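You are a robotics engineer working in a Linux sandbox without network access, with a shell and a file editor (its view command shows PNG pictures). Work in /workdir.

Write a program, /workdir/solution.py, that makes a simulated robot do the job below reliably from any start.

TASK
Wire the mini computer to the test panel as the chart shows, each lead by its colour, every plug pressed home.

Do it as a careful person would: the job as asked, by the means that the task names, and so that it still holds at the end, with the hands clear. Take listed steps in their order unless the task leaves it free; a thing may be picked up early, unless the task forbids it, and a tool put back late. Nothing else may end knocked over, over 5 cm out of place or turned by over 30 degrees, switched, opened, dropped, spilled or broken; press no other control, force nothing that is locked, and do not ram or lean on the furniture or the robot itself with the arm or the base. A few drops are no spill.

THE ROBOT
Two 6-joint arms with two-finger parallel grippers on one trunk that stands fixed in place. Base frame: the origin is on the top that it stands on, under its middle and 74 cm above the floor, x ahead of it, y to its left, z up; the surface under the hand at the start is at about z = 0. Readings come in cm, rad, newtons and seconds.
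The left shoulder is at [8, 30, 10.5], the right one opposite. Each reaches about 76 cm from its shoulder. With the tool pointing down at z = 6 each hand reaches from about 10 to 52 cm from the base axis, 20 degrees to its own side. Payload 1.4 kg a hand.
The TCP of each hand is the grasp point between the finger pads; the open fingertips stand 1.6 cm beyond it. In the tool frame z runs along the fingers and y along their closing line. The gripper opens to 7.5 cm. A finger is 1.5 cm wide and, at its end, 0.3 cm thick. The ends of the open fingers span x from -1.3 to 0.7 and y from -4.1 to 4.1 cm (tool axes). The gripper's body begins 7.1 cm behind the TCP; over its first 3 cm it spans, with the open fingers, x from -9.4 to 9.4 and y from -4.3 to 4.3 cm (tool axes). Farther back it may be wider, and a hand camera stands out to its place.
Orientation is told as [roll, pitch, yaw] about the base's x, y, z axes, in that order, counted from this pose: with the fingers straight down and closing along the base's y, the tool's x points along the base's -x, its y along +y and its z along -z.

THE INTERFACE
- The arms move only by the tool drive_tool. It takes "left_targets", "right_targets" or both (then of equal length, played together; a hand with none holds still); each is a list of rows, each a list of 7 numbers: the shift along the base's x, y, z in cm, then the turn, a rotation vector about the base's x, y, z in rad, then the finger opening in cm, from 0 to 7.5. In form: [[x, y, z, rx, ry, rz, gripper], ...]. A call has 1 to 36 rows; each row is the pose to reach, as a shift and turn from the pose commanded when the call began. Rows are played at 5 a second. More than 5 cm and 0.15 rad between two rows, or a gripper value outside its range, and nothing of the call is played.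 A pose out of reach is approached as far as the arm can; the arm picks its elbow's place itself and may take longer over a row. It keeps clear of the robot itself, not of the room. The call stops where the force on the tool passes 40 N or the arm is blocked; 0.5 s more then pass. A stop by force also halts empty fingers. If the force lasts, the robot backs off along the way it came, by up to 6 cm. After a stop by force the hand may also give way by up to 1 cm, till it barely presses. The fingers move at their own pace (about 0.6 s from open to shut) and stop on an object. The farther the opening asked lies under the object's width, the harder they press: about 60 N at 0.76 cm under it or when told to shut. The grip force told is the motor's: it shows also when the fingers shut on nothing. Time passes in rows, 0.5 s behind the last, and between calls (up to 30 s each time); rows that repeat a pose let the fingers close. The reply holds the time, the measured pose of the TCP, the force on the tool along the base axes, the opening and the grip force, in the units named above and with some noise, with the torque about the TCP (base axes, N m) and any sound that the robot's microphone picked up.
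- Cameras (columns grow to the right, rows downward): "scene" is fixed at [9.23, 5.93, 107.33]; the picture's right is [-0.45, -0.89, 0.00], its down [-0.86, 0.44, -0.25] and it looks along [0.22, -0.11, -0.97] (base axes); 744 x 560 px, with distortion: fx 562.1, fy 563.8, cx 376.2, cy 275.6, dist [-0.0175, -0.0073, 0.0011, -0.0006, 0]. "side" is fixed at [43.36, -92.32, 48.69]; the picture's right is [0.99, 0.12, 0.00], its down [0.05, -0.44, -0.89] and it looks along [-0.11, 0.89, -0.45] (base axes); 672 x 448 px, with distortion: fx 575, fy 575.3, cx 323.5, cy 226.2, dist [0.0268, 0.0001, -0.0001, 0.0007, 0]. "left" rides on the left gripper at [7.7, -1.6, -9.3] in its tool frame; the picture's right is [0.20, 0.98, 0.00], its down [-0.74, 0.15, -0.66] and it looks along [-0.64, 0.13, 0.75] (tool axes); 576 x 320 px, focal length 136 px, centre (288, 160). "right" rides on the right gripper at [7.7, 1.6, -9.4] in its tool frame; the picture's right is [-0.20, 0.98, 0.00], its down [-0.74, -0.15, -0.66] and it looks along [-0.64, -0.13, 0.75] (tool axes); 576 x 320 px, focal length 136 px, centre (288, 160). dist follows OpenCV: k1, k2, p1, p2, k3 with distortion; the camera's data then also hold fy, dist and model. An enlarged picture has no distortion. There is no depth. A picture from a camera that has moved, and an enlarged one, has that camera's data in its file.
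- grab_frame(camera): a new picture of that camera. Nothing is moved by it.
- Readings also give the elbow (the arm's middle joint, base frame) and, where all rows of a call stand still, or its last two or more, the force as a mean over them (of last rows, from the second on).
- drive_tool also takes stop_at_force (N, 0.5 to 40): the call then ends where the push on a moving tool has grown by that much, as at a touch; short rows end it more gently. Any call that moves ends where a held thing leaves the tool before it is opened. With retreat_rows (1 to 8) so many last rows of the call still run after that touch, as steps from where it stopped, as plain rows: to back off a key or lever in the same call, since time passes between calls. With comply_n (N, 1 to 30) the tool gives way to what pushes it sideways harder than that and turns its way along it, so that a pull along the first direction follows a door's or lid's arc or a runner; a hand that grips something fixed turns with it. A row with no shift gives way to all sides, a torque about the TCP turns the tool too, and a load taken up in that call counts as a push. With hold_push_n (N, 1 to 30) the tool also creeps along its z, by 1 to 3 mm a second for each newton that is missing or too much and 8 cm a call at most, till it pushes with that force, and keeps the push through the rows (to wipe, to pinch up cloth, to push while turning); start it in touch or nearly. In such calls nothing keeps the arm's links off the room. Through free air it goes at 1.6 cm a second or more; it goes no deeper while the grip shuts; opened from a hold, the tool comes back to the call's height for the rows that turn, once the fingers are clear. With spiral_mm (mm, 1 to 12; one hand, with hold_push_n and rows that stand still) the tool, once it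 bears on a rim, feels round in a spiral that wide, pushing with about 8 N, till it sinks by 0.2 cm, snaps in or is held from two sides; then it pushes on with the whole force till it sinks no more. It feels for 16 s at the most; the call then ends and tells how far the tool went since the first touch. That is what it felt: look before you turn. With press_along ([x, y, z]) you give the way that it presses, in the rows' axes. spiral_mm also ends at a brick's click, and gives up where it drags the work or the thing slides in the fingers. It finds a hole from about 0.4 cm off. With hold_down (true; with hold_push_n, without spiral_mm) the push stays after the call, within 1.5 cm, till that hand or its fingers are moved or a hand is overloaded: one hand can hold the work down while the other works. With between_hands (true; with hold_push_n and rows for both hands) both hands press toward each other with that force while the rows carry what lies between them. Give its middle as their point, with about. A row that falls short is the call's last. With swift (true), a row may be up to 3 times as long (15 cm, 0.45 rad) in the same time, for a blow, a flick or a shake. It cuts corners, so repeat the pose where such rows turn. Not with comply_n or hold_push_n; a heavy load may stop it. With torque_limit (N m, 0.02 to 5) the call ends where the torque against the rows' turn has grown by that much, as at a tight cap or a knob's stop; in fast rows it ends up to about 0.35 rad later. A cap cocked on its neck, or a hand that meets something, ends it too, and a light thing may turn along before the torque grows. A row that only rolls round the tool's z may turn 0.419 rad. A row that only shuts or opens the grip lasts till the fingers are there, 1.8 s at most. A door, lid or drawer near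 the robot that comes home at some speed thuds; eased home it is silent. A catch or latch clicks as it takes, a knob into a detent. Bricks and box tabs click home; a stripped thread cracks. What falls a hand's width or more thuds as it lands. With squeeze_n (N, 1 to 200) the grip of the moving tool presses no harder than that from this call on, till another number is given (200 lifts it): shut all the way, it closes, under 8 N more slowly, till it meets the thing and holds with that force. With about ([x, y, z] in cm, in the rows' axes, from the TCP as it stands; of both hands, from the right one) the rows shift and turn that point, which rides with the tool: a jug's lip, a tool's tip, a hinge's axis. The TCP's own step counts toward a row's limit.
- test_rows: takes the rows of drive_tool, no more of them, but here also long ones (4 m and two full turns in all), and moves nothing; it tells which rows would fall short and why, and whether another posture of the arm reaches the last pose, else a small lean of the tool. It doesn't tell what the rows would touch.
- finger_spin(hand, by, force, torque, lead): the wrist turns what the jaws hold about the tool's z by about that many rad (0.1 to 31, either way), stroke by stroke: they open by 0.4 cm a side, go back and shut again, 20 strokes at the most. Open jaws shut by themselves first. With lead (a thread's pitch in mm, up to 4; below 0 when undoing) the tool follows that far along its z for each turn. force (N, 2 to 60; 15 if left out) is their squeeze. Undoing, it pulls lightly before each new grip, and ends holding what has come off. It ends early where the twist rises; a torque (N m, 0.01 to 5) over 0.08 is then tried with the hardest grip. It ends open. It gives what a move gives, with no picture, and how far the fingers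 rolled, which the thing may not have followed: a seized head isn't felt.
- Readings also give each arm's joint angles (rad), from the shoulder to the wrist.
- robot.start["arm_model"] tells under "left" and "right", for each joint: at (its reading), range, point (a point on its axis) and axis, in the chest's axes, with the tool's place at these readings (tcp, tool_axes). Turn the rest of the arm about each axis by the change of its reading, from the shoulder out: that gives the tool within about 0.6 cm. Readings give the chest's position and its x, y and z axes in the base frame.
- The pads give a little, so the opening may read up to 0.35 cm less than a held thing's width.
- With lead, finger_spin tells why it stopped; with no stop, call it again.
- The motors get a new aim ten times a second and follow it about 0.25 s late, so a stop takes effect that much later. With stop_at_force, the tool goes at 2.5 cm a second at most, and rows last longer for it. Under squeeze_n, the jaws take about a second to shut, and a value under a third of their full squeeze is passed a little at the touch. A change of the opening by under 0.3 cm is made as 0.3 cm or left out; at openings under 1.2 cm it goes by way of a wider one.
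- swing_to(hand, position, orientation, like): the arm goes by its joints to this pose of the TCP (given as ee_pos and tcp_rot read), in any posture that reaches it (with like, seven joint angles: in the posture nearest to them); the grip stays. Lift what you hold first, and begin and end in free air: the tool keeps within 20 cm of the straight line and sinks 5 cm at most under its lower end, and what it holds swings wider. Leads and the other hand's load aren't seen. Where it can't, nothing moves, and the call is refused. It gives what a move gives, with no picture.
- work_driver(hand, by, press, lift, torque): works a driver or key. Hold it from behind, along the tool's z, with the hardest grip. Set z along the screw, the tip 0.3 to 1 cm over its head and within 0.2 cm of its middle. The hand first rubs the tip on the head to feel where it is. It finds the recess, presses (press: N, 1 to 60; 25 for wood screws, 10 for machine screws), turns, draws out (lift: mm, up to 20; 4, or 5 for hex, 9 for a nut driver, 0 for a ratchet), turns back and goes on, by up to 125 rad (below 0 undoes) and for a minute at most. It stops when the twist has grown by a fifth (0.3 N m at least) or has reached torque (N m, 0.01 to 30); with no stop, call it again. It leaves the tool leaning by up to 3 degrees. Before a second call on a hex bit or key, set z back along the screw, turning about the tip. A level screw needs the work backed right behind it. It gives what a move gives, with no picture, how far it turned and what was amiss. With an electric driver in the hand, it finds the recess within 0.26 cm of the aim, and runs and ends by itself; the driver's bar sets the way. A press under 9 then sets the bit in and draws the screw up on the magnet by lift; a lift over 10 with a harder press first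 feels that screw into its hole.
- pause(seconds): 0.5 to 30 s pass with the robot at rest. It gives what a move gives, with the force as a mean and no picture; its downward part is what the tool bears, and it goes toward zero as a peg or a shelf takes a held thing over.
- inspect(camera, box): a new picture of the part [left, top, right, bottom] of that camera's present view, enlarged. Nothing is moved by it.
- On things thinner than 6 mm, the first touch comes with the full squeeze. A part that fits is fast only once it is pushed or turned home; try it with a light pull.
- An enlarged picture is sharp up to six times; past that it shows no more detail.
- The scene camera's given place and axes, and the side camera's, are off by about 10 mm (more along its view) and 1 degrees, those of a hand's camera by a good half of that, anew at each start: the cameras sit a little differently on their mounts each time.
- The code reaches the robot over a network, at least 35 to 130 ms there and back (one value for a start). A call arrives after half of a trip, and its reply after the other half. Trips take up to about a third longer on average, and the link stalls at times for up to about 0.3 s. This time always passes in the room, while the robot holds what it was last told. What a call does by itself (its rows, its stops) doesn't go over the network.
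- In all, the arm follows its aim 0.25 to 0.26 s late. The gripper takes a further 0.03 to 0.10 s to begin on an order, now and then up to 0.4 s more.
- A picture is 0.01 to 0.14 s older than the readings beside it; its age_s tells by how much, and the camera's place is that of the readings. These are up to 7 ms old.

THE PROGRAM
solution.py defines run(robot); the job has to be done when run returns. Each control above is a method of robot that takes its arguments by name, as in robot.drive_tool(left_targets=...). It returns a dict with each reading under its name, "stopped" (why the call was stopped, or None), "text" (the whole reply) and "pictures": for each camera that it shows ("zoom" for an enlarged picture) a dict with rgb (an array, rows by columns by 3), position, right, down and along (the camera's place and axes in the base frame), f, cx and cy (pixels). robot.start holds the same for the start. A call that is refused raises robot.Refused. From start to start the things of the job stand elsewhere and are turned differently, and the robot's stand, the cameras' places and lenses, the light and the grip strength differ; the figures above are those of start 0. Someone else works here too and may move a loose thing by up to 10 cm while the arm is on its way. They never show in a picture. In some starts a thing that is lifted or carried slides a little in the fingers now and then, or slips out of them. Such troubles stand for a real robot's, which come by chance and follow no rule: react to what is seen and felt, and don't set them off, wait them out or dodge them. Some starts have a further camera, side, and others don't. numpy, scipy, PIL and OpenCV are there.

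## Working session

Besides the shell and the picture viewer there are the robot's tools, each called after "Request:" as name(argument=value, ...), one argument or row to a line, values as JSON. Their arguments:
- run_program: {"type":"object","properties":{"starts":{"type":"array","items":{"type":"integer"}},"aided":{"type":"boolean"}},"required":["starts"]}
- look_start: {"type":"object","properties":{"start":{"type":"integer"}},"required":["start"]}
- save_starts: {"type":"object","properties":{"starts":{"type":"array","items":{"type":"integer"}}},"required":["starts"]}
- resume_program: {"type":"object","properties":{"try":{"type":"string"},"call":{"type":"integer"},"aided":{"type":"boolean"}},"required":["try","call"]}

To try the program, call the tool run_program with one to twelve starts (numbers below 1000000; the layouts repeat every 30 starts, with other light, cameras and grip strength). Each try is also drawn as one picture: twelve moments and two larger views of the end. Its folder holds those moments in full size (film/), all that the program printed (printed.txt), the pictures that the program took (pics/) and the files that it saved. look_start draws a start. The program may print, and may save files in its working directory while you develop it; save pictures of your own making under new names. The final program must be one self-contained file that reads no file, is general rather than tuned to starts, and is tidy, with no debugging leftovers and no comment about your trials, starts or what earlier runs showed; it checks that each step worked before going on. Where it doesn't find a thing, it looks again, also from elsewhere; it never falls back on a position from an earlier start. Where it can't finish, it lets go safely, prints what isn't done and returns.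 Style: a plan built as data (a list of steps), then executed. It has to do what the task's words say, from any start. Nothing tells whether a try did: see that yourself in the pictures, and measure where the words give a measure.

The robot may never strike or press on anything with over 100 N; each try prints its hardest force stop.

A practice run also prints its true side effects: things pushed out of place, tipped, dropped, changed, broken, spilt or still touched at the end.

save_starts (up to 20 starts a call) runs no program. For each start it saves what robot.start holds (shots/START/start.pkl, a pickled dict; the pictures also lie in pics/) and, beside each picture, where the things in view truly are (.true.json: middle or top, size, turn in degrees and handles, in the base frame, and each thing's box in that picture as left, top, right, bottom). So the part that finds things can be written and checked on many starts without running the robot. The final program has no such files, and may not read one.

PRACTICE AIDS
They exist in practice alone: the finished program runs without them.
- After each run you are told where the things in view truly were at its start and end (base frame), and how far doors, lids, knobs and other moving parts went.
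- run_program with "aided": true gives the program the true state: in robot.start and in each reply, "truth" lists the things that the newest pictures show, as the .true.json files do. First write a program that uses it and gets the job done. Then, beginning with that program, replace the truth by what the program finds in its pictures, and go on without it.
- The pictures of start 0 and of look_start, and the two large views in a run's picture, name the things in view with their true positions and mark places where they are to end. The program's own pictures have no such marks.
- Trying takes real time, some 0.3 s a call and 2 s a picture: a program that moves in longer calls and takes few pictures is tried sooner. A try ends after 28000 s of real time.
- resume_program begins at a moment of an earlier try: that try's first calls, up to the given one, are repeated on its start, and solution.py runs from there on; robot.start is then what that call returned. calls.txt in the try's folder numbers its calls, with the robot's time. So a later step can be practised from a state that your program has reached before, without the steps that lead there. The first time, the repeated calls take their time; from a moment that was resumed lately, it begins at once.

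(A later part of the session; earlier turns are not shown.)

```bash
cd /workdir; cat src/f_hand.py
```

```text
# ---------------------------------------------------------------- one hand's skills

LEAN = .46              # the fingers lean forward by this much, so that they clear the case when the plug is home
GRIP_SLACK = 1.3        # the fingers open at least this much wider than what they are to take
SOCKET_HEIGHT = 4.55
WALL, PARTS = 33, -18   # how far it is from the computer's middle to the wall, and from the panel's to the spare parts
# Where a held plug is measured, with the mat behind it: its tip's depth in the socket, and how far it points down.
STANDS = [(-10.5, .36), (-9.5, .44), (-8.5, .5), (-7.5, .56)]
# Where the hand looks for plugs: x, the shift outwards, z, pitch and the turn outwards.
LOOKOUTS = [(33, 0, 13, 0, 0), (20, -1, 12, .15, .3), (19, -14, 12, .15, .4), (27, -10, 13, .1, 0), (28, 5, 13, .1, 0),
            (36, 6, 13, 0, 0), (36, -7, 13, 0, 0), (30, -20, 13, 0, 0)]
# The way that a cord takes from its socket: backwards, and towards the middle of the bench.
CORD_RUN = np.array([[-3, 0], [-5, 0], [-7, 0], [-9, .2], [-11, .7], [-13.5, 2], [-15.5, 4], [-17, 7], [-17.5, 10], [-17.5, 13]])
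LEAD_SPAN = 57          # a plug may be taken this far from the socket that holds the lead's other end
# Where the tip is aimed, to the left and above the socket's middle, at one try after another.
AIMS = [(0, 0), (0, 0), (0, .2), (0, -.2), (0, 0), (0, .2), (.2, 0), (-.2, 0)]


def raised(pose, height):
    return frame([0, 0, height]) @ pose


def above(tool, height):
    """The pose drawn back upwards, in the plane between the fingers."""
    across = tool[:3, 1]
    return frame(height * unit(np.array([0, 0, 1]) - across * across[2])) @ tool


def pinch(width, lean=LEAN, skew=0., roll=0.):
    """The tool's pose over a spot on the mat, where it holds something of this width that lies along x."""
    tool = frame([-.26, 0, .6 * abs(np.sin(lean))], tool_axes(0, -lean, 0)) @ frame([0, 0, -FINGER[0][0]])
    return level([0, 0, abs(np.sin(roll)) * width / 2], skew) @ frame(axes=turn([roll, 0, 0])) @ tool


def opening_for(width, grasp):
    return width + GRIP_SLACK + abs(grasp[0, 1])


def gripper_points(opening):
    """Points on the outside of the fingers, their rail and the camera, in tool axes."""
    sections = np.array([[[x, side * (opening / 2 + outer), z] for x in np.linspace(front, back, 3) for side in (-1, 1)]
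                         for z, front, back, _, outer in FINGER])
    fingers = np.linspace(sections[:-1], sections[1:], 4).reshape(-1, 3)
    body = [[x, y, z] for x, z, half in ((1, -7, 4.4), (-9.4, -6.5, 4.4), (9.4, -8, 3.5)) for y in (-half, 0, half)]
    return np.r_[fingers, body]


class Hand(Arm):
    """An arm, the device on its side and what it knows of the plugs there."""

    def __init__(self, robot, name, face, sockets):
        super().__init__(robot, name)
        self.face, self.sockets = face, sockets
        self.other = None           # the other hand
        self.square = 0.            # the way that the device faces
        self.device = None          # the face's pose, set level and square
        self.face_pose = None       # the face's pose as the readings last had it
        self.seated = set()         # the colours that are plugged in
        self.proud = {}             # by colour: how far a plug that is in its socket sticks out
        self.attempts = collections.Counter()       # by colour: how often it was set out to plug it in
        self.patience = dict.fromkeys(sockets, 16)  # by colour: how many more times its lead may be reached for
        self.laid = []              # the colours in the order in which their leads were laid down
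        self.beds = []              # colour and pose of each plug as it was laid down
        self.lying = {}             # by colour: a loose plug's pose and the overhead picture that showed it
        self.maps = []              # the overhead pictures of the last survey
        self.fresh = False          # that survey covered the mat, and nothing was touched since
        self.misses = []            # colour and place of each grasp that failed
        self.aims = {colour: itertools.cycle(AIMS) for colour in sockets}
        self.on_edge = False        # the plug last seen from close by lay rolled onto an edge
        self.load = None            # the plug whose lead is in the fingers, and the tool's pose over it as it lay
        self.held = None            # the pose, in tool axes, of a plug that is held for plugging in

    def undone(self):
        return [colour for colour in self.sockets if colour not in self.seated or colour in self.proud]

    # -- moving about

    def clears(self, tool, opening, seated=None):
        """Whether the hand at this pose stays off the device, the plugs in it and what stands beside it."""
        points = gripper_points(opening)
        x, y, z = apply(inverse(self.device) @ tool, points).T
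        hits = (x > -.4) & (np.abs(y) < self.face.half_width + 1.3) & (z < FACE_TOP + .6)
        if self.side > 0:
            wrist = apply(tool, [-4.6, 0, -16.6])
            motor = wrist + 11 * unit((wrist - self.chain.points[0]) * [1, 1, 0]) + [0, 2.3, 0]
            hits |= np.maximum(y, apply(inverse(self.device), motor)[1]) > WALL
        else:
            hits |= (y < PARTS) & (points[:, 2] < -5) & (z + SOCKET_HEIGHT < np.clip(x + 24, 0, 7))
        for colour in self.seated if seated is None else seated:
            hits |= (x > -5.7) & (np.abs(y - self.face.places[self.sockets[colour]]) < 2) & (z < 1.2)
        return not hits.any()

    def suits(self, tool, opening, margin):
        return self.clears(tool, opening) and self.chain.reaches(tool, margin) and self.chain.reaches(above(tool, 5), 0)

    def rise(self):
        if self.aim[2, 3] < 9:
            self.go(above(self.aim, 10.5 - self.aim[2, 3]))

    def withdraw(self, height=6):
        """Takes what is held up off the mat and back from the device."""
        lifted = above(self.aim, height) if self.aim[2, 3] < 3.5 else self.aim
        self.go(lifted, frame([min(0, self.device[0, 3] - 7.5 - lifted[0, 3]), 0, 0]) @ lifted, step=2.5)

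    def park(self):
        self.rise()
        self.go(frame([26, self.side * 32, 13], tool_axes(0, 0, 0)))

    # -- looking

    def calibrate(self):
        """Measures the mat's colour and where the fingers are in the hand's camera."""
        for yaw in (1.3, 1., 1.5):
            self.go(frame([30, self.side * 30, 13], tool_axes(0, 0, 0)),
                    frame([24, self.side * 22, 11], tool_axes(0, .29, -self.side * yaw)))
            shots = []
            for opening, zoom in ((7.5, 2.7), (2., 6.)):
                self.grip(opening)
                view = self.look(apply(self.pose, [0, 0, -.3]), zoom, [])
                self.mat = view.mat = self.mat if shots else mat_colour(view)
                shots.append((view, self.gap))
            in_camera, share = fit_fingers(shots, self.as_read)
            LOG('fingers', share, self.mat)  #dev
            if share > .5:
                self.in_camera = in_camera
                return
        raise Setback('the fingers are not to be made out')

    def face_views(self):
        """Views of the row of sockets from one place after another; each tells anew, by the labels, where the device is."""
        self.rise()
        self.opening = 7.5
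        front = 33 if self.device is None else min(33, self.device[0, 3] - 7.5)
        for back, shift in ((0, 0), (3, -8), (3, 6), (6, 0)):
            x, y = front - back, self.face.side_of_bench + self.side * shift
            self.go(frame([x, y, 18], tool_axes(0, -.45, 0)))
            guess = frame([x + 8, y, SOCKET_HEIGHT])
            view = self.look(guess[:3, 3], 2.)
            pose, count = self.face.fit(view, self.face.search(view, inverse(view.pose) @ guess)[1])
            if count > .85 * len(self.face.letters):
                self.face_pose = view.pose @ pose
                upright = turn([0, 0, self.square]) @ self.face_pose[:3, :3].T
                place = self.pose[:3, 3] + upright @ (self.face_pose - self.pose)[:3, 3]
                self.device = level([*place[:2], SOCKET_HEIGHT], self.square)
                LOG('face', count, untwist(self.face_pose), untwist(self.device))  #dev
                yield view

    def find_device(self):
        if next(self.face_views(), None) is None:
            raise Setback('the sockets are not to be seen')

    def square_up(self):
        """The two devices stand in one line, which tells the way that they face better than an arm's readings do."""
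        x, y = self.side * (self.device - self.other.device)[:2, 3]
        self.square = np.arctan2(-x, y)
        self.device = level(self.device[:3, 3], self.square)

    def seating(self, view, plug):
        """The share of a plug's outline that is seen at its socket, how far it sticks out and how it is turned."""
        home = inverse(view.pose) @ self.mouth(plug)
        pose, share = max((plug.fit(view, home @ frame([x, 0, 0]), [.3, .1, .03, .01, .01, .06], (4, 3, 2))
                           for x in (0, -.35, -.7)), key=lambda fit: fit[1])
        plug.note(view, pose, share)  #dev
        depth, *_, yaw = untwist(inverse(home) @ pose)
        LOG('check', plug.colour, share, depth, 57 * yaw)  #dev
        return share, -depth, yaw

    def check_plugs(self, play):
        """Looks whether the plugs that went in are still there, straight and home to within so much play."""
        seen = {}
        for view in self.face_views():
            for colour in sorted(self.seated):
                seen[colour] = max(seen.get(colour, ()), self.seating(view, PLUGS[colour]))
            if all(share > .3 for share, _, _ in seen.values()):
                break
        if len(seen) < len(self.seated):
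            raise Setback('the sockets are not to be seen')
        self.seated = {colour for colour in seen if seen[colour][0] > .3}
        self.proud = {colour: out for colour, (share, out, yaw) in seen.items()
                      if share > .3 and max(out / play, abs(yaw) / .07) > 1 + 12 * play * (1 - share)}

    def off_cord(self, colour, points, length=None):
        """How far points on the mat are from the way that this colour's cord takes once it is plugged in."""
        points = apply(inverse(self.device @ self.face.socket(self.sockets[colour])), points)[..., None, :2]
        return np.linalg.norm(CORD_RUN[:length] * [1, -self.side] - points, axis=-1).min(-1)

    def missed(self, colour, place):
        return sum(other == colour and np.linalg.norm((spot - place)[:2]) < 2 for other, spot in self.misses)

    def survey(self, wanted, least):
        """Looks for the loose plugs from one lookout after another, at least so many, till the wanted ones are found."""
        self.rise()
        self.opening, self.maps = 7.5, []
        self.lying = {colour: found for colour, found in self.lying.items() if colour not in wanted}
        sure = {colour: .36 if colour in wanted else .55 for colour in self.sockets if colour not in self.seated}
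        middle = (self.device[1, 3] + self.side * 36) / 2
        for x, shift, z, pitch, yaw in LOOKOUTS:
            self.go(frame([min(x, self.device[0, 3] - 4.5), middle + self.side * shift, z],
                          tool_axes(0, pitch, self.side * yaw)))
            view = self.look(apply(self.pose, [4, 0, 1.6]), 1.6)
            top = view.overhead([6, middle - 28], [50, middle + 28], .5, .1)
            self.maps.append(top)
            marks = []  #dev
            for colour in sure:
                for score, pose in PLUGS[colour].search(view, top):
                    ahead, across, _ = apply(inverse(self.device) @ pose, MIDDLE)
                    score *= .85 ** self.missed(colour, apply(pose, MIDDLE))
                    if score > sure[colour]:
                        score *= np.interp(len(PLUGS[colour].trace(top, pose)), [2, 4, 16], [.8, .9, 1])
                    if score > sure[colour] and (ahead < .8 or abs(across) > self.face.half_width):
                        sure[colour], self.lying[colour] = score, (pose, top)
                        marks += list(PLUGS[colour].outline(view, inverse(view.pose) @ pose, 2)[2])  #dev
            NOTE('survey', view, marks)  #dev
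            if len(self.maps) >= least and all(sure[colour] > .55 for colour in wanted):
                break
        self.fresh = len(self.maps) > 1
        LOG('survey', len(self.maps), *['%s %.2f (%.1f %.1f) %d' % (c, sure[c], *apply(self.lying[c][0], MIDDLE)[:2], np.degrees(heading(self.lying[c][0]))) for c in sure if c in self.lying])  #dev

    def locate(self, plug, anew=False):
        """A loose plug's pose and the overhead picture that showed it."""
        if plug.colour not in self.lying or (anew and not self.fresh):
            self.survey([plug.colour], 2 if anew else 1)
        if plug.colour not in self.lying:
            raise Setback('the plug is not to be seen')
        return self.lying[plug.colour]

    def sight(self, plug, spot, by_cord, zoom, reach):
        """Finds the spot under a plug or its cord again, from close by."""
        view = self.look(spot[:3, 3], zoom)
        if by_cord:
            sure, spot = plug.refind_cord(view, spot, reach)
        else:
            sure, pose = plug.either_way(lambda shape: shape.refind(view, spot, reach))
            roll = np.arctan2(pose[2, 1], pose[2, 2])
            spot, self.on_edge = rolled(pose, -roll) @ plug.underside, abs(roll) > .3
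            LOG('roll', 57 * roll)  #dev
        LOG('cord' if by_cord else 'lying', sure, spot[:3, 3], Rotation.from_matrix(spot[:3, :3]).as_euler('xyz', True))  #dev
        if sure < .34:
            raise Setback('the lead is not where it was')
        return spot

    # -- taking hold and letting go

    def choose(self, spot, width, grasps, margin=.1):
        """The first of these grasps at a spot that the hand can take, or None."""
        for grasp in grasps:
            tool = spot @ grasp
            if self.suits(tool, opening_for(width, grasp), margin) and self.admits(above(tool, 9), raised(tool, -.3)):
                return grasp
        return None

    def hover(self, tool):
        for _ in range(3):
            if self.distance(above(tool, 1.9)) < .6 and abs((inverse(tool) @ self.pose)[1, 3]) < .25:
                return
            self.ease(above(tool, 1.9))

    def set_down(self, plug, spot, by_cord, grasp):
        """Takes a last look from close above and sets the open fingers on the mat; gives the true spot."""
        for _ in range(3):
            self.ease(above(spot @ grasp, 1.9))
            spot = self.sight(plug, spot, by_cord, 5., 1.4)
            self.hover(spot @ grasp)
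            self.ease(raised(spot @ grasp, -.25), learn=0)
            high = (self.pose - spot @ grasp)[2, 3]
            if high > .3: LOG('HIGH', high)  #dev
            if plug.glossy and not by_cord and .3 < high < .75:
                spot = raised(spot, high)
            elif high < .75:
< truncated lines 272-303 >
...lead alone')
        if not by_cord:
            lay = spot @ inverse(plug.underside)
        self.misses = [miss for miss in self.misses if miss[0] != plug.colour]
        self.load = plug, inverse(level([*lay[:2, 3], plug.height / 2], heading(lay))) @ self.pose
        return spot

    def let_go(self, width=0.):
        self.load = None
        self.grip(min(max(self.gap, width) + GRIP_SLACK, 7.5))

    def bed_costs(self, beds, coming):
        """How crowded each of these poses of the held plug is, how near to the cords or behind them, and how far to go."""
        plug, hold = self.load
        points = np.array([apply(bed, np.arange(-4.5, .6, 1.)[:, None] * [1, 0, 0]) for bed in beds])
        room = np.min([top.read(plug.room(top), points) for top in self.maps], (0, 2))
        moves = np.array([difference(bed @ hold, self.pose) for bed in beds])
        costs = (.08 * np.linalg.norm(moves[:, :2], axis=1) + .15 * np.abs(moves[:, 5]) * np.linalg.norm(hold[:2, 3])
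                 + 3 * np.clip(2.2 - room, 0, None) - np.minimum(room, 3.5))
        for earlier in [bed for colour, bed in self.beds if colour == plug.colour]:
            costs += 2.5 * np.exp([-np.sum((difference(bed, earlier) / [6, 6, 6, 1, 1, .6]) ** 2) for bed in beds])
        for colour in self.seated.union(coming):
            costs += 2 * np.clip(3.5 - self.off_cord(colour, points, 6).min(1), 0, None)
        for colour in self.seated:
            costs += self.side * (apply(inverse(self.device), points[:, 0])[:, 1] - self.face.places[self.sockets[colour]]) < 0
        if plug.colour in self.other.seated:
            anchor = (self.other.device @ self.other.face.socket(self.other.sockets[plug.colour]))[:3, 3]
            return costs + 5 * np.clip(np.linalg.norm(points[:, 0] - anchor, axis=1) - LEAD_SPAN, 0, None)
        return costs + .3 * np.clip(self.side * moves[:, 1], 0, None)

    def choose_bed(self, coming):
        """Where the tool has to go for its plug to lie free and in easy reach."""
        plug, hold = self.load
        beds = [level([self.device[0, 3] - back, self.side * y, plug.height / 2], self.side * yaw)
                for back in np.arange(6.5, 19, 1.5) for y in np.arange(12, 45, 2.) for yaw in (.35, .6, .85, 1.1, 1.35, 1.6)]
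        slack = frame([0, -self.side * max(0, np.linalg.norm(hold[:2, 3]) - 7) / 2, 0])
        costs = self.bed_costs(beds, coming)
        for i in np.argsort(costs):
            tool = slack @ beds[i] @ hold
            if (self.suits(frame([.7, 0, 0]) @ beds[i] @ plug.underside @ pinch(plug.width), plug.width + 3, .25)
                    and self.suits(tool, 3., .07) and self.admits(raised(tool, 6), tool)):
                LOG('bed', apply(beds[i], MIDDLE), np.degrees(heading(beds[i])), costs[i])  #dev
                return tool
        LOG('bed none')  #dev
        return frame([self.device[0, 3] - 10, self.aim[1, 3], hold[2, 3] + plug.height / 2], self.aim[:3, :3])

    def lay_down(self, coming=()):
        """Lays the plug that hangs in the fingers on a free part of the mat, clear of the cords of the coming colours."""
        plug, hold = self.load
        height = min(5 + .4 * np.linalg.norm(hold[:2, 3]), 10)
        self.withdraw(height)
        tool = self.choose_bed(coming)
        self.go(raised(tool, height), raised(tool, .6), step=2.5)
        LOG('laid', self.gap)  #dev
        self.laid.append(plug.colour)
        self.beds.append((plug.colour, tool @ inverse(hold)))
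        self.let_go()

    def recover(self):
        """After a setback: lays down what is held, or else lets go of it, and lifts the hand clear."""
        self.trim = np.zeros(6)
        if self.load and self.gap > .05:
            with contextlib.suppress(Setback, self.robot.Refused):
                self.lay_down()
        with contextlib.suppress(Setback, self.robot.Refused):
            if self.opening == 0:
                self.let_go()
            self.rise()

    # -- making a plug easy to take

    def shift(self, plug, coming=()):
        """Lifts a plug by its body or else by its cord, however the hand gets at it, and lays it where it is easy to take."""
        pose, top = self.locate(plug, anew=True)
        spots = [pose @ plug.underside] + plug.trace(top, pose)[1:]
        NOTE('trace', top, top.project(apply(inverse(top.pose), np.array([s[:3, 3] for s in spots]))))  #dev
        room = top.read(plug.room(top), np.array([spot[:3, 3] for spot in spots]))
        options = []
        for i, spot in enumerate(spots):
            width = CORD if i else plug.width
            cost = (i > 0) + .25 * i + 7 * max(0, width / 2 + 1.3 - room[i]) + 5 * self.missed(plug.colour, spot[:3, 3])
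            ways = sorted((1.5 * abs(lean) + 4 * abs(skew) + (40 if i else 6) * abs(roll), lean, skew + flip, roll)
                          for flip in (0, np.pi) for lean in (0, .23, -.23, .46, -.46) for skew in (0, .3, -.3)
                          for roll in (0, .18, -.18, .32, -.32))
            grasps = [pinch(width, *way[1:]) for way in ways]
            options += [(cost + way[0], i, width, grasp, grasps) for way, grasp in zip(ways, grasps)]
        for _, i, width, grasp, others in sorted(options, key=lambda option: option[0]):
            if self.choose(spots[i], width, [grasp]) is not None:
                LOG('SHIFT', plug.colour, i, room[i])  #dev
                self.seize(plug, spots[i], i > 0, grasp, others)
                return self.lay_down(coming)
        self.misses.append((plug.colour, spots[0][:3, 3]))
        del self.lying[plug.colour]
        raise Setback('the lead is out of reach')

    def sweep(self, perch):
        """Joint angles that roll the held plug, from this pose, about its length as far as the wrist goes."""
        hold, path = self.load[1], []
        joints = self.chain.posture(perch @ hold)[0]
        for angle in np.arange(0, 1.55, .1):
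            tool = rolled(perch, self.side * angle) @ hold
            joints, missed = self.chain.backward(tool, joints)
            if missed > .3 or self.chain.cramped(tool, .05) or not self.clears(tool, 1.):
                break
            path.append(joints)
        return path

    def roll_over(self):
        """Twists the cord of the plug that is held on its side, by more than the quarter turn since it springs back."""
        plug, hold = self.load
        lay, neck = self.pose @ inverse(hold), frame([-2.9, 0, 0]) @ hold
        start = raised(rolled(lay, -.55 * self.side) @ neck, .25)
        if self.suits(start, 2.5, .03) and self.admits(start):
            self.let_go()
            self.go(raised(lay @ neck, .4), start, step=1.)
            self.ease(start, learn=0)
            self.grip(0.)
            LOG('neck', self.gap)  #dev
            if not .09 < self.gap < .85:
                raise Setback('the fingers did not close on the cord')
            self.load = plug, neck
            perches = [level([self.device[0, 3] - back, lay[1, 3] + self.side * out, 9], self.side * yaw)
                       for back in (4, 6, 8) for out in (0, -4, -8, 3) for yaw in (-.8, -.4, 0, .4, .8)]
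            path = max((self.sweep(perch) for perch in perches), key=len)
            LOG('sweep', len(path), untwist(self.chain.forward(path[0])[0] @ inverse(neck)))  #dev
            self.withdraw()
            self.play(path + path[-1:] + path[::-1])
        self.lay_down()

    def pick(self, plug):
        """Takes a plug by the grasp that it is plugged in with, if it lies so that the hand can; tells whether it did."""
        spot = self.locate(plug)[0] @ plug.underside
        grasps = [pinch(plug.width, LEAN, skew) for skew in (0, .15, -.15, .3, -.3, .45, -.45)]
        self.rise()
        grasp = None if self.missed(plug.colour, spot[:3, 3]) else self.choose(spot, plug.width, grasps)
        if grasp is None:
            return False
        spot = self.seize(plug, spot, False, grasp, grasps)
        narrow, wide = plug.on_side and self.gap < (plug.width + plug.height) / 2 - .08, self.gap > plug.width + .03
        if narrow or (wide and self.on_edge):
            LOG('ONSIDE')  #dev
            self.roll_over()
            return False
        if wide:
            raise Setback('the plug is not held squarely')
        ahead = unit(self.pose[:3, :3].T @ spot[:3, 0] * [1, 0, 1])
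        place = (inverse(self.pose) @ spot)[:3, 3] * [1, 0, 1]
        self.held = frame(place, np.c_[ahead, [0, 1, 0], np.cross(ahead, [0, 1, 0])]) @ inverse(plug.underside)
        return True

    # -- plugging in

    def measure_held(self, plug):
        """Measures how the plug sits between the fingers; it may have slid."""
        fingers = finger_parts(self.gap)
        near = fingers[3:] if inverse(self.in_camera)[1, 3] < 0 else fingers[:3]
        view = self.look(apply(self.pose @ self.held, MIDDLE), 6., fingers if plug.glossy else near)
        slides = [(0, 0, 0)] + [(x, z, pitch) for x in (0, -.5, .5) for z in (0, -.4, .3) for pitch in (0, -.25, .25)][1:]
        best, agreed = self.in_camera @ self.held, .25
        for x, z, pitch in slides:
            guess = self.in_camera @ self.held @ frame(MIDDLE) @ twist([x, 0, z, 0, pitch, 0]) @ frame(-MIDDLE)
            pose, share = plug.fit(view, guess, [.1, .01, .04, .01, .015, .01], (12, 8, 5, 3, 2, 2))
            if share - .1 * any((x, z, pitch)) > agreed:
                best, agreed = pose, share - .1 * any((x, z, pitch))
            if agreed > .5:
                break
        plug.note(view, best, agreed)  #dev
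        LOG('held', agreed, untwist(inverse(self.held) @ inverse(self.in_camera) @ best) * [1, 1, 1, 57, 57, 57])  #dev
        self.held = inverse(self.in_camera) @ best
        return agreed

    def held_well(self):
        """Whether the plug is held near enough to level and with the fingers behind its front."""
        tool = inverse(self.held)
        LOG('corner', tool_angles(tool[:3, :3])[1] + LEAN, apply(tool, [FINGER[1][1], 0, FINGER[1][0]])[0])  #dev
        return -.25 < tool_angles(tool[:3, :3])[1] + LEAN < .33 and apply(tool, [FINGER[1][1], 0, FINGER[1][0]])[0] < .2

    def sight_socket(self, plug):
        view = self.look(apply(self.mouth(plug), [0, 0, .8]), 2.6)
        view.hide([apply(self.in_camera @ self.held, points) for points in plug.parts], 2)
        guess = inverse(view.pose) @ self.face_pose
        pose, count = self.face.refit(view, guess)
        if count < 5:
            pose, count = self.face.fit(view, self.face.search(view, guess)[1])
        if count < 5:
            raise Setback('the labels are not to be seen')
        self.face_pose = view.pose @ pose
        LOG('sight', count)  #dev

    def mouth(self, plug):
        return self.face_pose @ self.face.socket(self.sockets[plug.colour])

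    def tip(self, plug):
        """Where the held plug's tip is in the socket's frame."""
        tip = untwist(inverse(self.mouth(plug)) @ self.pose @ self.held @ frame([plug.tip_length, 0, 0]))
        LOG('tip', tip * [1, 1, 1, 57, 57, 57])  #dev
        return tip[:3]

    def at_socket(self, plug, depth, aim=(0, 0), dip=0.):
        """The tool's pose that puts the tip so deep into the socket, off its middle by aim and pointing down by dip."""
        return self.mouth(plug) @ twist([depth - plug.tip_length, *aim, 0, dip, 0]) @ inverse(self.held)

    def line_up(self, plug, aim, feel):
        """Sets the tip into the socket's mouth; tells whether it stands there straight.

        The camera tells directions better than distances, so the tip is taken to be where it meets the face.
        """
        self.go(self.at_socket(plug, -2.5))
        self.sight_socket(plug)
        for leeway in (.17, .2, .25, .3):
            self.ease(self.at_socket(plug, -.8, aim))
            self.sight_socket(plug)
            for _ in range(3):
                if np.abs(self.tip(plug)[1:] - aim).max() < .12:
                    break
                self.ease(self.at_socket(plug, -.8, aim))
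            self.ease(self.at_socket(plug, .45 if feel else .1, aim), learn=0)
            depth, *aside = self.tip(plug)
            if depth < -.2 or (feel and depth > .22):
                sight = apply(self.held, [plug.tip_length, 0, 0]) - inverse(self.in_camera)[:3, 3]
                self.held = frame(-depth * sight / (sight @ self.held[:3, 0])) @ self.held
                LOG('felt', depth)  #dev
            elif min(np.abs(np.subtract(aside, aim)).max(), np.abs(aside).max()) < leeway:
                return True
            feel = False
        return False

    def press_home(self, plug):
        """Pushes till the plug snaps in; tells whether it is home."""
        mouth, self.heard = self.mouth(plug), ''
        for newtons, rows, shake in ((6, 8, 1), (28, 12, 0), (34, 12, .5)):
            self.press(newtons * mouth[:3, 0], mouth[:3, 3], rows, shake)
            depth = self.tip(plug)[0]
            if 'snap' in self.heard and newtons > 6:
                return True
            if newtons > 6 and depth < .25:
                return False
        agreed = self.measure_held(plug)
        self.sight_socket(plug)
        depth, *aside = self.tip(plug)
        return agreed > .55 and depth > plug.tip_length - .15 and np.abs(aside).max() < .3

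    def leave_socket(self):
        self.let_go()
        self.go(frame([-1, 0, 3]) @ self.aim, frame([-2, 0, 6]) @ self.aim)

    def insert(self, plug):
        for again, aim in enumerate(itertools.islice(self.aims[plug.colour], 4)):
            self.withdraw()
            stands = [self.at_socket(plug, depth, (0, 1.8), dip) for depth, dip in STANDS]
            self.go(next((stand for stand in stands if self.chain.reaches(stand, .02)), stands[-1]))
            self.measure_held(plug)
            if not self.held_well():
                raise Setback('the plug sits askew in the fingers')
            if self.line_up(plug, aim, again or plug.glossy) and self.press_home(plug):
                self.seated.add(plug.colour)
                LOG('DONE', plug.colour, self.heard)  #dev
                return self.leave_socket()
        raise Setback('the plug does not go in')

    def reseat(self, plug):
        """Takes hold of a plug that sticks out of its socket and presses it home."""
        self.rise()
        self.held, self.opening = inverse(plug.underside @ pinch(plug.width)), plug.width + GRIP_SLACK
        depth = plug.tip_length - self.proud[plug.colour]
        self.go(above(self.at_socket(plug, depth), 7), above(self.at_socket(plug, depth), 5))
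        for height, learn in ((2.5, .7), (2.5, .7), (0, 0)):
            self.sight_socket(plug)
            self.ease(above(self.at_socket(plug, depth), height), learn)
        self.grip(0.)
        gripped = abs(self.gap - plug.width) < .3
        if gripped:
            self.press_home(plug)
        LOG('RESEAT', plug.colour, gripped, self.heard)  #dev
        self.leave_socket()
        if not gripped:
            raise Setback('the fingers did not close on the plug')
```

```bash
cd /workdir; cat src/g_job.py src/e_arm.py
```

```text
# ---------------------------------------------------------------- the job

# The wiring chart: for each lead, its socket on the computer and on the panel.
CHART = {'black': ('POWER', 'SUPPLY'), 'green': ('VIDEO', 'SCREEN'), 'red': ('USB A', 'DISK'),
         'white': ('USB B', 'KEYS'), 'yellow': ('LAN', 'TEST NET')}

# A plug that seems to stick out by more than PLAY is not home; from DOUBT on, it is pressed once more all the same.
PLAY, DOUBT = .21, .1

# A step of the plan. Its action may give further steps, which are taken next; without a vital one the job ends.
Step = collections.namedtuple('Step', 'hand words action arguments tries vital', defaults=[(), 2, False])


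def shuts_in(hand, first, later):
    """Whether the later plug lies where the hand can't take it once the first is plugged in."""
    plug = PLUGS[later]
    spot = hand.lying[later][0] @ plug.underside
    return (hand.off_cord(first, spot[:3, 3], 5) < 2.7
            or not hand.clears(frame([.5, 0, 0]) @ spot @ pinch(plug.width), 3., [first]))


def wiring_order(hand, colours):
    """The colours in the order in which the plugs and cords are least in each other's way."""
    costs = {}
    for first, later in itertools.permutations(colours, 2):
        places = [hand.side * hand.face.places[hand.sockets[colour]] for colour in (first, later)]
        cost = .2 * (places[0] > places[1]) + .7 * hand.attempts[first]
        cost += next((colour == later for colour in reversed(hand.laid) if colour in (first, later)), False)
        if later in hand.lying:
            cost += np.clip(2 - hand.off_cord(first, apply(hand.lying[later][0], MIDDLE)) / 2.5, 0, 1)
            cost += 3 * shuts_in(hand, first, later)
        if first in hand.lying:
            pose, top = hand.lying[first]
            beside = np.array([[x, y, 0] for x in (-2.8, -1.5) for y in np.arange(-1.6, 1.7, .2)])
            cost += 1.5 * (top.read(PLUGS[later].likeness(top), apply(pose, beside)).max() > .7)
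            cost += 3 * PLUGS[later].lies_over(PLUGS[first], top, pose)
        else:
            cost += 2
        costs[first, later] = cost
    return min(itertools.permutations(colours), key=lambda order: sum(costs[pair] for pair in itertools.combinations(order, 2)))


def connect(hand, plug):
    """Takes a plug, after laying it flat and within reach if need be, and presses it home."""
    hand.attempts[plug.colour] += 1
    for _ in range(8):
        if plug.colour in hand.seated or hand.patience[plug.colour] <= 0:
            return
        if hand.pick(plug):
            return hand.insert(plug)
        if hand.fresh:
            hand.shift(plug)
        else:
            hand.locate(plug, anew=True)
    raise Setback('the plug does not come within reach')


def plan_wiring(hand, rounds):
    """Looks at the loose plugs and plans the next move."""
    loose = [colour for colour in hand.sockets if colour not in hand.seated and hand.patience[colour] > 0]
    if not rounds or not loose:
        return []
    hand.survey(loose, 2)
    first, *rest = wiring_order(hand, loose)
    LOG('order', first, *rest)  #dev
    step = Step(hand, f'plug the {first} lead into {hand.sockets[first]}', connect, [PLUGS[first]])
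    for colour in rest:
        if colour in hand.lying and hand.laid.count(colour) + sum(miss[0] == colour for miss in hand.misses) < 3 and shuts_in(hand, first, colour):
            step = Step(hand, f'make room at the {colour} plug', Hand.shift, [PLUGS[colour], [first]], tries=1)
    return [step, Step(hand, 'look at the loose plugs', plan_wiring, [rounds - 1])]


def plan_repairs(hand, rounds, play=PLAY):
    """Checks the plugs, and plans to press home those that stick out and to put back those that came out."""
    hand.check_plugs(play)
    if not rounds or not hand.undone():
        return []
    return [*(Step(hand, f'press the {colour} plug home', Hand.reseat, [PLUGS[colour]], tries=1) for colour in hand.proud),
            Step(hand, 'look at the loose plugs', plan_wiring, [3]),
            Step(hand, 'check the plugs again', plan_repairs, [rounds - 1])]


def plan_job(left, right):
    plan = []
    for hand in (left, right):
        plan += [Step(hand, 'measure the fingers', Hand.calibrate, vital=True),
                 Step(hand, 'find the sockets', Hand.find_device, vital=True),
                 Step(hand, 'stand clear', Hand.park, vital=True)]
    for hand in (right, left):
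        plan += [Step(hand, 'find the way that the device faces', Hand.square_up),
                 Step(hand, 'look at the loose plugs', plan_wiring, [13]),
                 Step(hand, 'check the plugs', plan_repairs, [3, PLAY if hand is right else DOUBT]),
                 Step(hand, 'stand clear', Hand.park, vital=True)]
    return plan + [Step(right, 'check the plugs once more', plan_repairs, [3, DOUBT]), Step(right, 'stand clear', Hand.park)]


def execute(robot, plan):
    plan = list(plan)
    while plan:
        step = plan.pop(0)
        for _ in range(step.tries):
            try:
                LOG('STEP', step.hand.name, step.words, step.hand.reply['t'], 'wall', CLOCK())  #dev
                further = step.action(step.hand, *step.arguments)
                plan[:0] = further if isinstance(further, list) else []
                break
            except (Setback, robot.Refused) as setback:
                print(f'The {step.hand.name} hand was to {step.words}, but: {setback}')
                LOG('SETBACK', setback)  #dev
                step.hand.recover()
        else:
            if step.vital:
                return


def run(robot):
    begin()  #dev
    hands = [Hand(robot, name, face, {colour: sockets[end] for colour, sockets in CHART.items()})
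             for end, (name, face) in enumerate([('left', COMPUTER), ('right', PANEL)])]
    hands[0].other, hands[1].other = hands[::-1]
    execute(robot, plan_job(*hands))
    undone = [f'the {colour} lead is not home in {hand.sockets[colour]}' for hand in hands for colour in hand.undone()]
    print('Not done: ' + '; '.join(undone) if undone else 'All ten plugs are home.')


# ---------------------------------------------------------------- the arms

JOINTS = [0, 1, 3, 4, 5, 6]
STIFFNESS = np.array([80, 80, 80, 10.5, 10.5, 10.5])       # N m / rad
FRICTION = np.array([9, 20, -20, 16, 14, 13]) * 1e-3      # how far a joint may stick; the signs set the dither's shape
WRIST_ROOM = 15.                                          # nearer to the shoulder's axis, the wrist meets the arm
SHAKE = np.linspace(3, 1.2, 10) * (-1) ** np.arange(10)


class Setback(Exception):
    """A step that didn't work out."""


class Chain:
    """An arm's kinematics."""

    def __init__(self, start, name):
        model, chest = start['arm_model'][name], np.array(start['chest position'])
        self.home = np.array(model['at'])[JOINTS]
        self.low, self.high = np.array(model['range'])[JOINTS].T
        self.points = np.array(model['point'])[JOINTS] + chest
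        self.axes = unit(np.array(model['axis'])[JOINTS])
        self.crosses = [np.cross(np.eye(3), axis) for axis in self.axes]
        self.tool = frame(model['tcp'] + chest, squared_up(model['tool_axes']))

    def forward(self, joints):
        """The tool's pose and its Jacobian."""
        link, points, axes = np.eye(4), [], []
        for point, axis, cross, angle in zip(self.points, self.axes, self.crosses, joints - self.home):
            points.append(apply(link, point))
            axes.append(link[:3, :3] @ axis)
            spin = np.eye(3) + np.sin(angle) * cross + (1 - np.cos(angle)) * cross @ cross
            link = link @ frame(point - spin @ point, spin)
        pose = link @ self.tool
        return pose, np.vstack([np.cross(axes, pose[:3, 3] - points).T, np.transpose(axes)])

    def backward(self, goal, joints, slack=0.):
        """The joint angles nearest to the goal, within their ranges widened by slack, and what is missed."""
        weights = np.array([1, 1, 1, 20, 20, 20.])
        for _ in range(25):
            pose, jacobian = self.forward(joints)
            error = difference(goal, pose) * weights
            jacobian = jacobian * weights[:, None]
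            step = np.linalg.solve(jacobian.T @ jacobian + .05 * np.eye(6), jacobian.T @ error)
            before = joints
            joints = np.clip(joints + step * .4 / max(.4, np.abs(step).max()), self.low - slack, self.high + slack)
            if np.abs(joints - before).max() < 1e-4:
                break
        return joints, np.linalg.norm(error)

    def posture(self, goal):
        """The joint angles for this pose with the elbow up, and what is missed."""
        wrist = apply(goal, [0, 0, -16.5]) - self.points[0]
        return self.backward(goal, np.array([np.arctan2(wrist[1], wrist[0]) * self.axes[0, 2], .44, 1.33, 1.2, 1.56, 0]))

    def cramped(self, goal, margin):
        return np.linalg.norm((apply(goal, [0, 0, -12]) - self.points[0])[:2]) < WRIST_ROOM + 15 * margin

    def reaches(self, goal, margin):
        if self.cramped(goal, margin):
            return False
        joints, missed = self.posture(goal)
        return missed < .05 and np.minimum(joints - self.low, self.high - joints).min() > margin

    def rows(self, start, waypoints, step=4.8):
        """Joint angles that lead from start through the waypoints, in steps that are short enough for a row."""
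        path = [start]
        for end in np.clip(waypoints, self.low + .01, self.high - .01):
            for count in itertools.count(1):
                piece = np.linspace(path[-1], end, count + 1)
                poses = [self.forward(joints)[0] for joints in piece]
                moves = np.reshape([difference(b, a) for a, b in zip(poses, poses[1:])], (-1, 2, 3))
                if (np.linalg.norm(moves, axis=2) < [step, .04 + .0225 * step]).all():
                    break
            path += list(piece[1:])
        return path[1:]


class Arm:
    """One arm with its gripper and camera."""

    def __init__(self, robot, name):
        self.robot, self.name, self.side = robot, name, 1 if name == 'left' else -1
        self.chain = Chain(robot.start, name)
        self.take(robot.start)
        self.aim = self.pose            # the pose last commanded
        self.adrift = False             # a call ended early, so the aim is known only roughly
        self.trim = np.zeros(6)         # what the joints sag by
        self.opening, self.mat, self.heard, self.trouble = 7.5, None, '', None
        picture = robot.start['pictures'][name]
        self.in_camera = self.as_read = inverse(camera_pose(picture)) @ self.pose
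        self.focal, self.size = picture['f'], np.array(np.shape(picture['rgb'])[1::-1])

    def take(self, reply):
        self.reply = reply
        self.pose = frame(reply[self.name + '_ee_pos'], tool_axes(*reply[self.name + '_tcp_rot']))
        self.joints = self.chain.backward(self.pose, np.array(reply[self.name + '_joint angles'])[JOINTS], .2)[0]
        self.gap = reply[self.name + '_finger_gap']

    def aimed_joints(self):
        return self.chain.backward(self.aim, self.joints, 1.)[0]

    def targets(self, path):
        rows = [[*map(float, difference(self.chain.forward(joints)[0], self.aim)), float(self.opening)] for joints in path]
        return {self.name + '_targets': rows}

    def play(self, waypoints, step=4.8):
        """Goes through a list of joint angles, a row or more to each; tells whether it got to the end."""
        path = self.chain.rows(self.aimed_joints(), waypoints, step)
        for first in range(0, len(path), 36):
            piece = path[first:first + 36]
            self.take(self.robot.drive_tool(**self.targets(piece)))
            self.aim = self.chain.forward(piece[-1])[0]
            self.heard += str(self.reply.get('heard') or '')
            self.trouble = self.reply['stopped'] or ('out of reach' in self.reply['text'] and 'the pose is out of reach')
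            LOG('  play', self.name, len(piece), 't', self.reply['t'], 'at', self.pose[:3, 3], 'err', difference(self.pose, self.aim) * [1, 1, 1, 57, 57, 57], 'F', self.reply[self.name + '_force'], 'gap', self.gap, self.reply.get('heard') or '', 'wall', CLOCK())  #dev
            if self.trouble:
                LOG('STOP', self.trouble if self.reply['stopped'] else self.reply['text'][:200].replace('\n', ' | '))  #dev
                self.aim, self.adrift = self.pose, 'now the measured one' not in self.trouble
                if 'something outside' in self.trouble:
                    raise Setback(self.trouble)
                return False
        return True

    def go(self, *goals, step=3.5):
        """Goes through the poses, to within a centimetre or so."""
        whole = self.play([self.chain.posture(goal)[0] for goal in goals + goals[-1:]], step)
        if not whole and (self.reply['stopped'] or self.distance(goals[-1]) > 1.5):
            raise Setback(self.trouble)
        if self.adrift and self.aim[2, 3] > 6.5:
            self.take(self.robot.swing_to(hand=self.name, position=self.aim[:3, 3].tolist(),
                                          orientation=tool_angles(self.aim[:3, :3]).tolist(),
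                                          like=np.insert(self.aimed_joints(), 2, 0).tolist()))
            LOG('RESYNC', self.reply['t'], difference(self.pose, self.aim), self.reply['stopped'])  #dev
            self.adrift = bool(self.reply['stopped'])
        self.expect(self.aim)

    def distance(self, goal):
        return np.linalg.norm(difference(goal, self.pose)[:3])

    def expect(self, goal):
        if self.distance(goal) > 2.4:
            raise Setback('something holds the hand up')

    def ease(self, goal, learn=.7):
        """Goes to a pose close by, shakes the joints out of their friction there and learns how far the arm sags."""
        end = self.chain.posture(goal)[0] + self.trim
        if self.play(self.chain.rows(self.aimed_joints(), [end], 1.)[:-1] + [end + FRICTION * size for size in SHAKE] + [end]):
            self.expect(goal)
            self.trim = np.clip(self.trim + learn * (end - self.trim - self.joints), -.04, .04)
        elif self.gap < .1 or (not self.reply['stopped'] and self.distance(goal) > 1.2):
            raise Setback(self.trouble)

    def press(self, force, point, rows, shake=0.):
        """Builds up a force on a line through this point without moving the tool, then lets it off."""
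        start, jacobian = self.joints + self.trim, self.chain.forward(self.joints)[1]
        bend = jacobian.T @ np.r_[force, np.cross(point - self.pose[:3, 3], force)] / 100 / STIFFNESS
        ramp = [start + bend * min(1, (k + 1) / (rows - 3)) + FRICTION * shake * (-1) ** k for k in range(rows)]
        self.play([start, *ramp, start])
        self.play([self.joints + self.trim])

    def grip(self, opening):
        self.opening = opening
        self.play([self.aimed_joints()] * 4)

    def admits(self, *goals):
        """Whether the arm goes through these poses, and can shake at the last, without meeting the robot itself."""
        path = [self.chain.posture(goal)[0] for goal in goals]
        path = self.chain.rows(self.aimed_joints(), path)[::-4][:30][::-1] + [path[-1] + FRICTION * size for size in (3.5, -3.5)]
        path = np.clip(path, self.chain.low + .01, self.chain.high - .01)
        text = self.robot.test_rows(**self.targets(path))['text']
        if 'fall short' in text: LOG('  test', text[:140].replace('\n', ' | '))  #dev
        return 'fall short' not in text

    def look(self, target, zoom, hidden=None):
        """A picture round this point of the base frame; what the gripper, or the given parts, cover is marked."""
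        point, half = apply(self.in_camera @ inverse(self.pose), target), self.size / 2 / zoom
        middle = np.clip(self.focal * point[:2] / max(point[2], .1) + self.size / 2, half, self.size - half)
        reply = self.robot.inspect(camera=self.name, box=[int(round(edge)) for edge in (*(middle - half), *(middle + half))])
        picture = reply['pictures']['zoom']
        self.pose = camera_pose(picture) @ self.as_read
        view = View(picture['rgb'], picture['f'], [picture['cx'] - .5, picture['cy'] - .5],
                    self.pose @ inverse(self.in_camera), self.mat)
        view.hide([apply(self.in_camera, points) for points in (finger_parts(self.gap) + [PALM] if hidden is None else hidden)], 3)
        KEEP(self, view)  #dev
        return view
```

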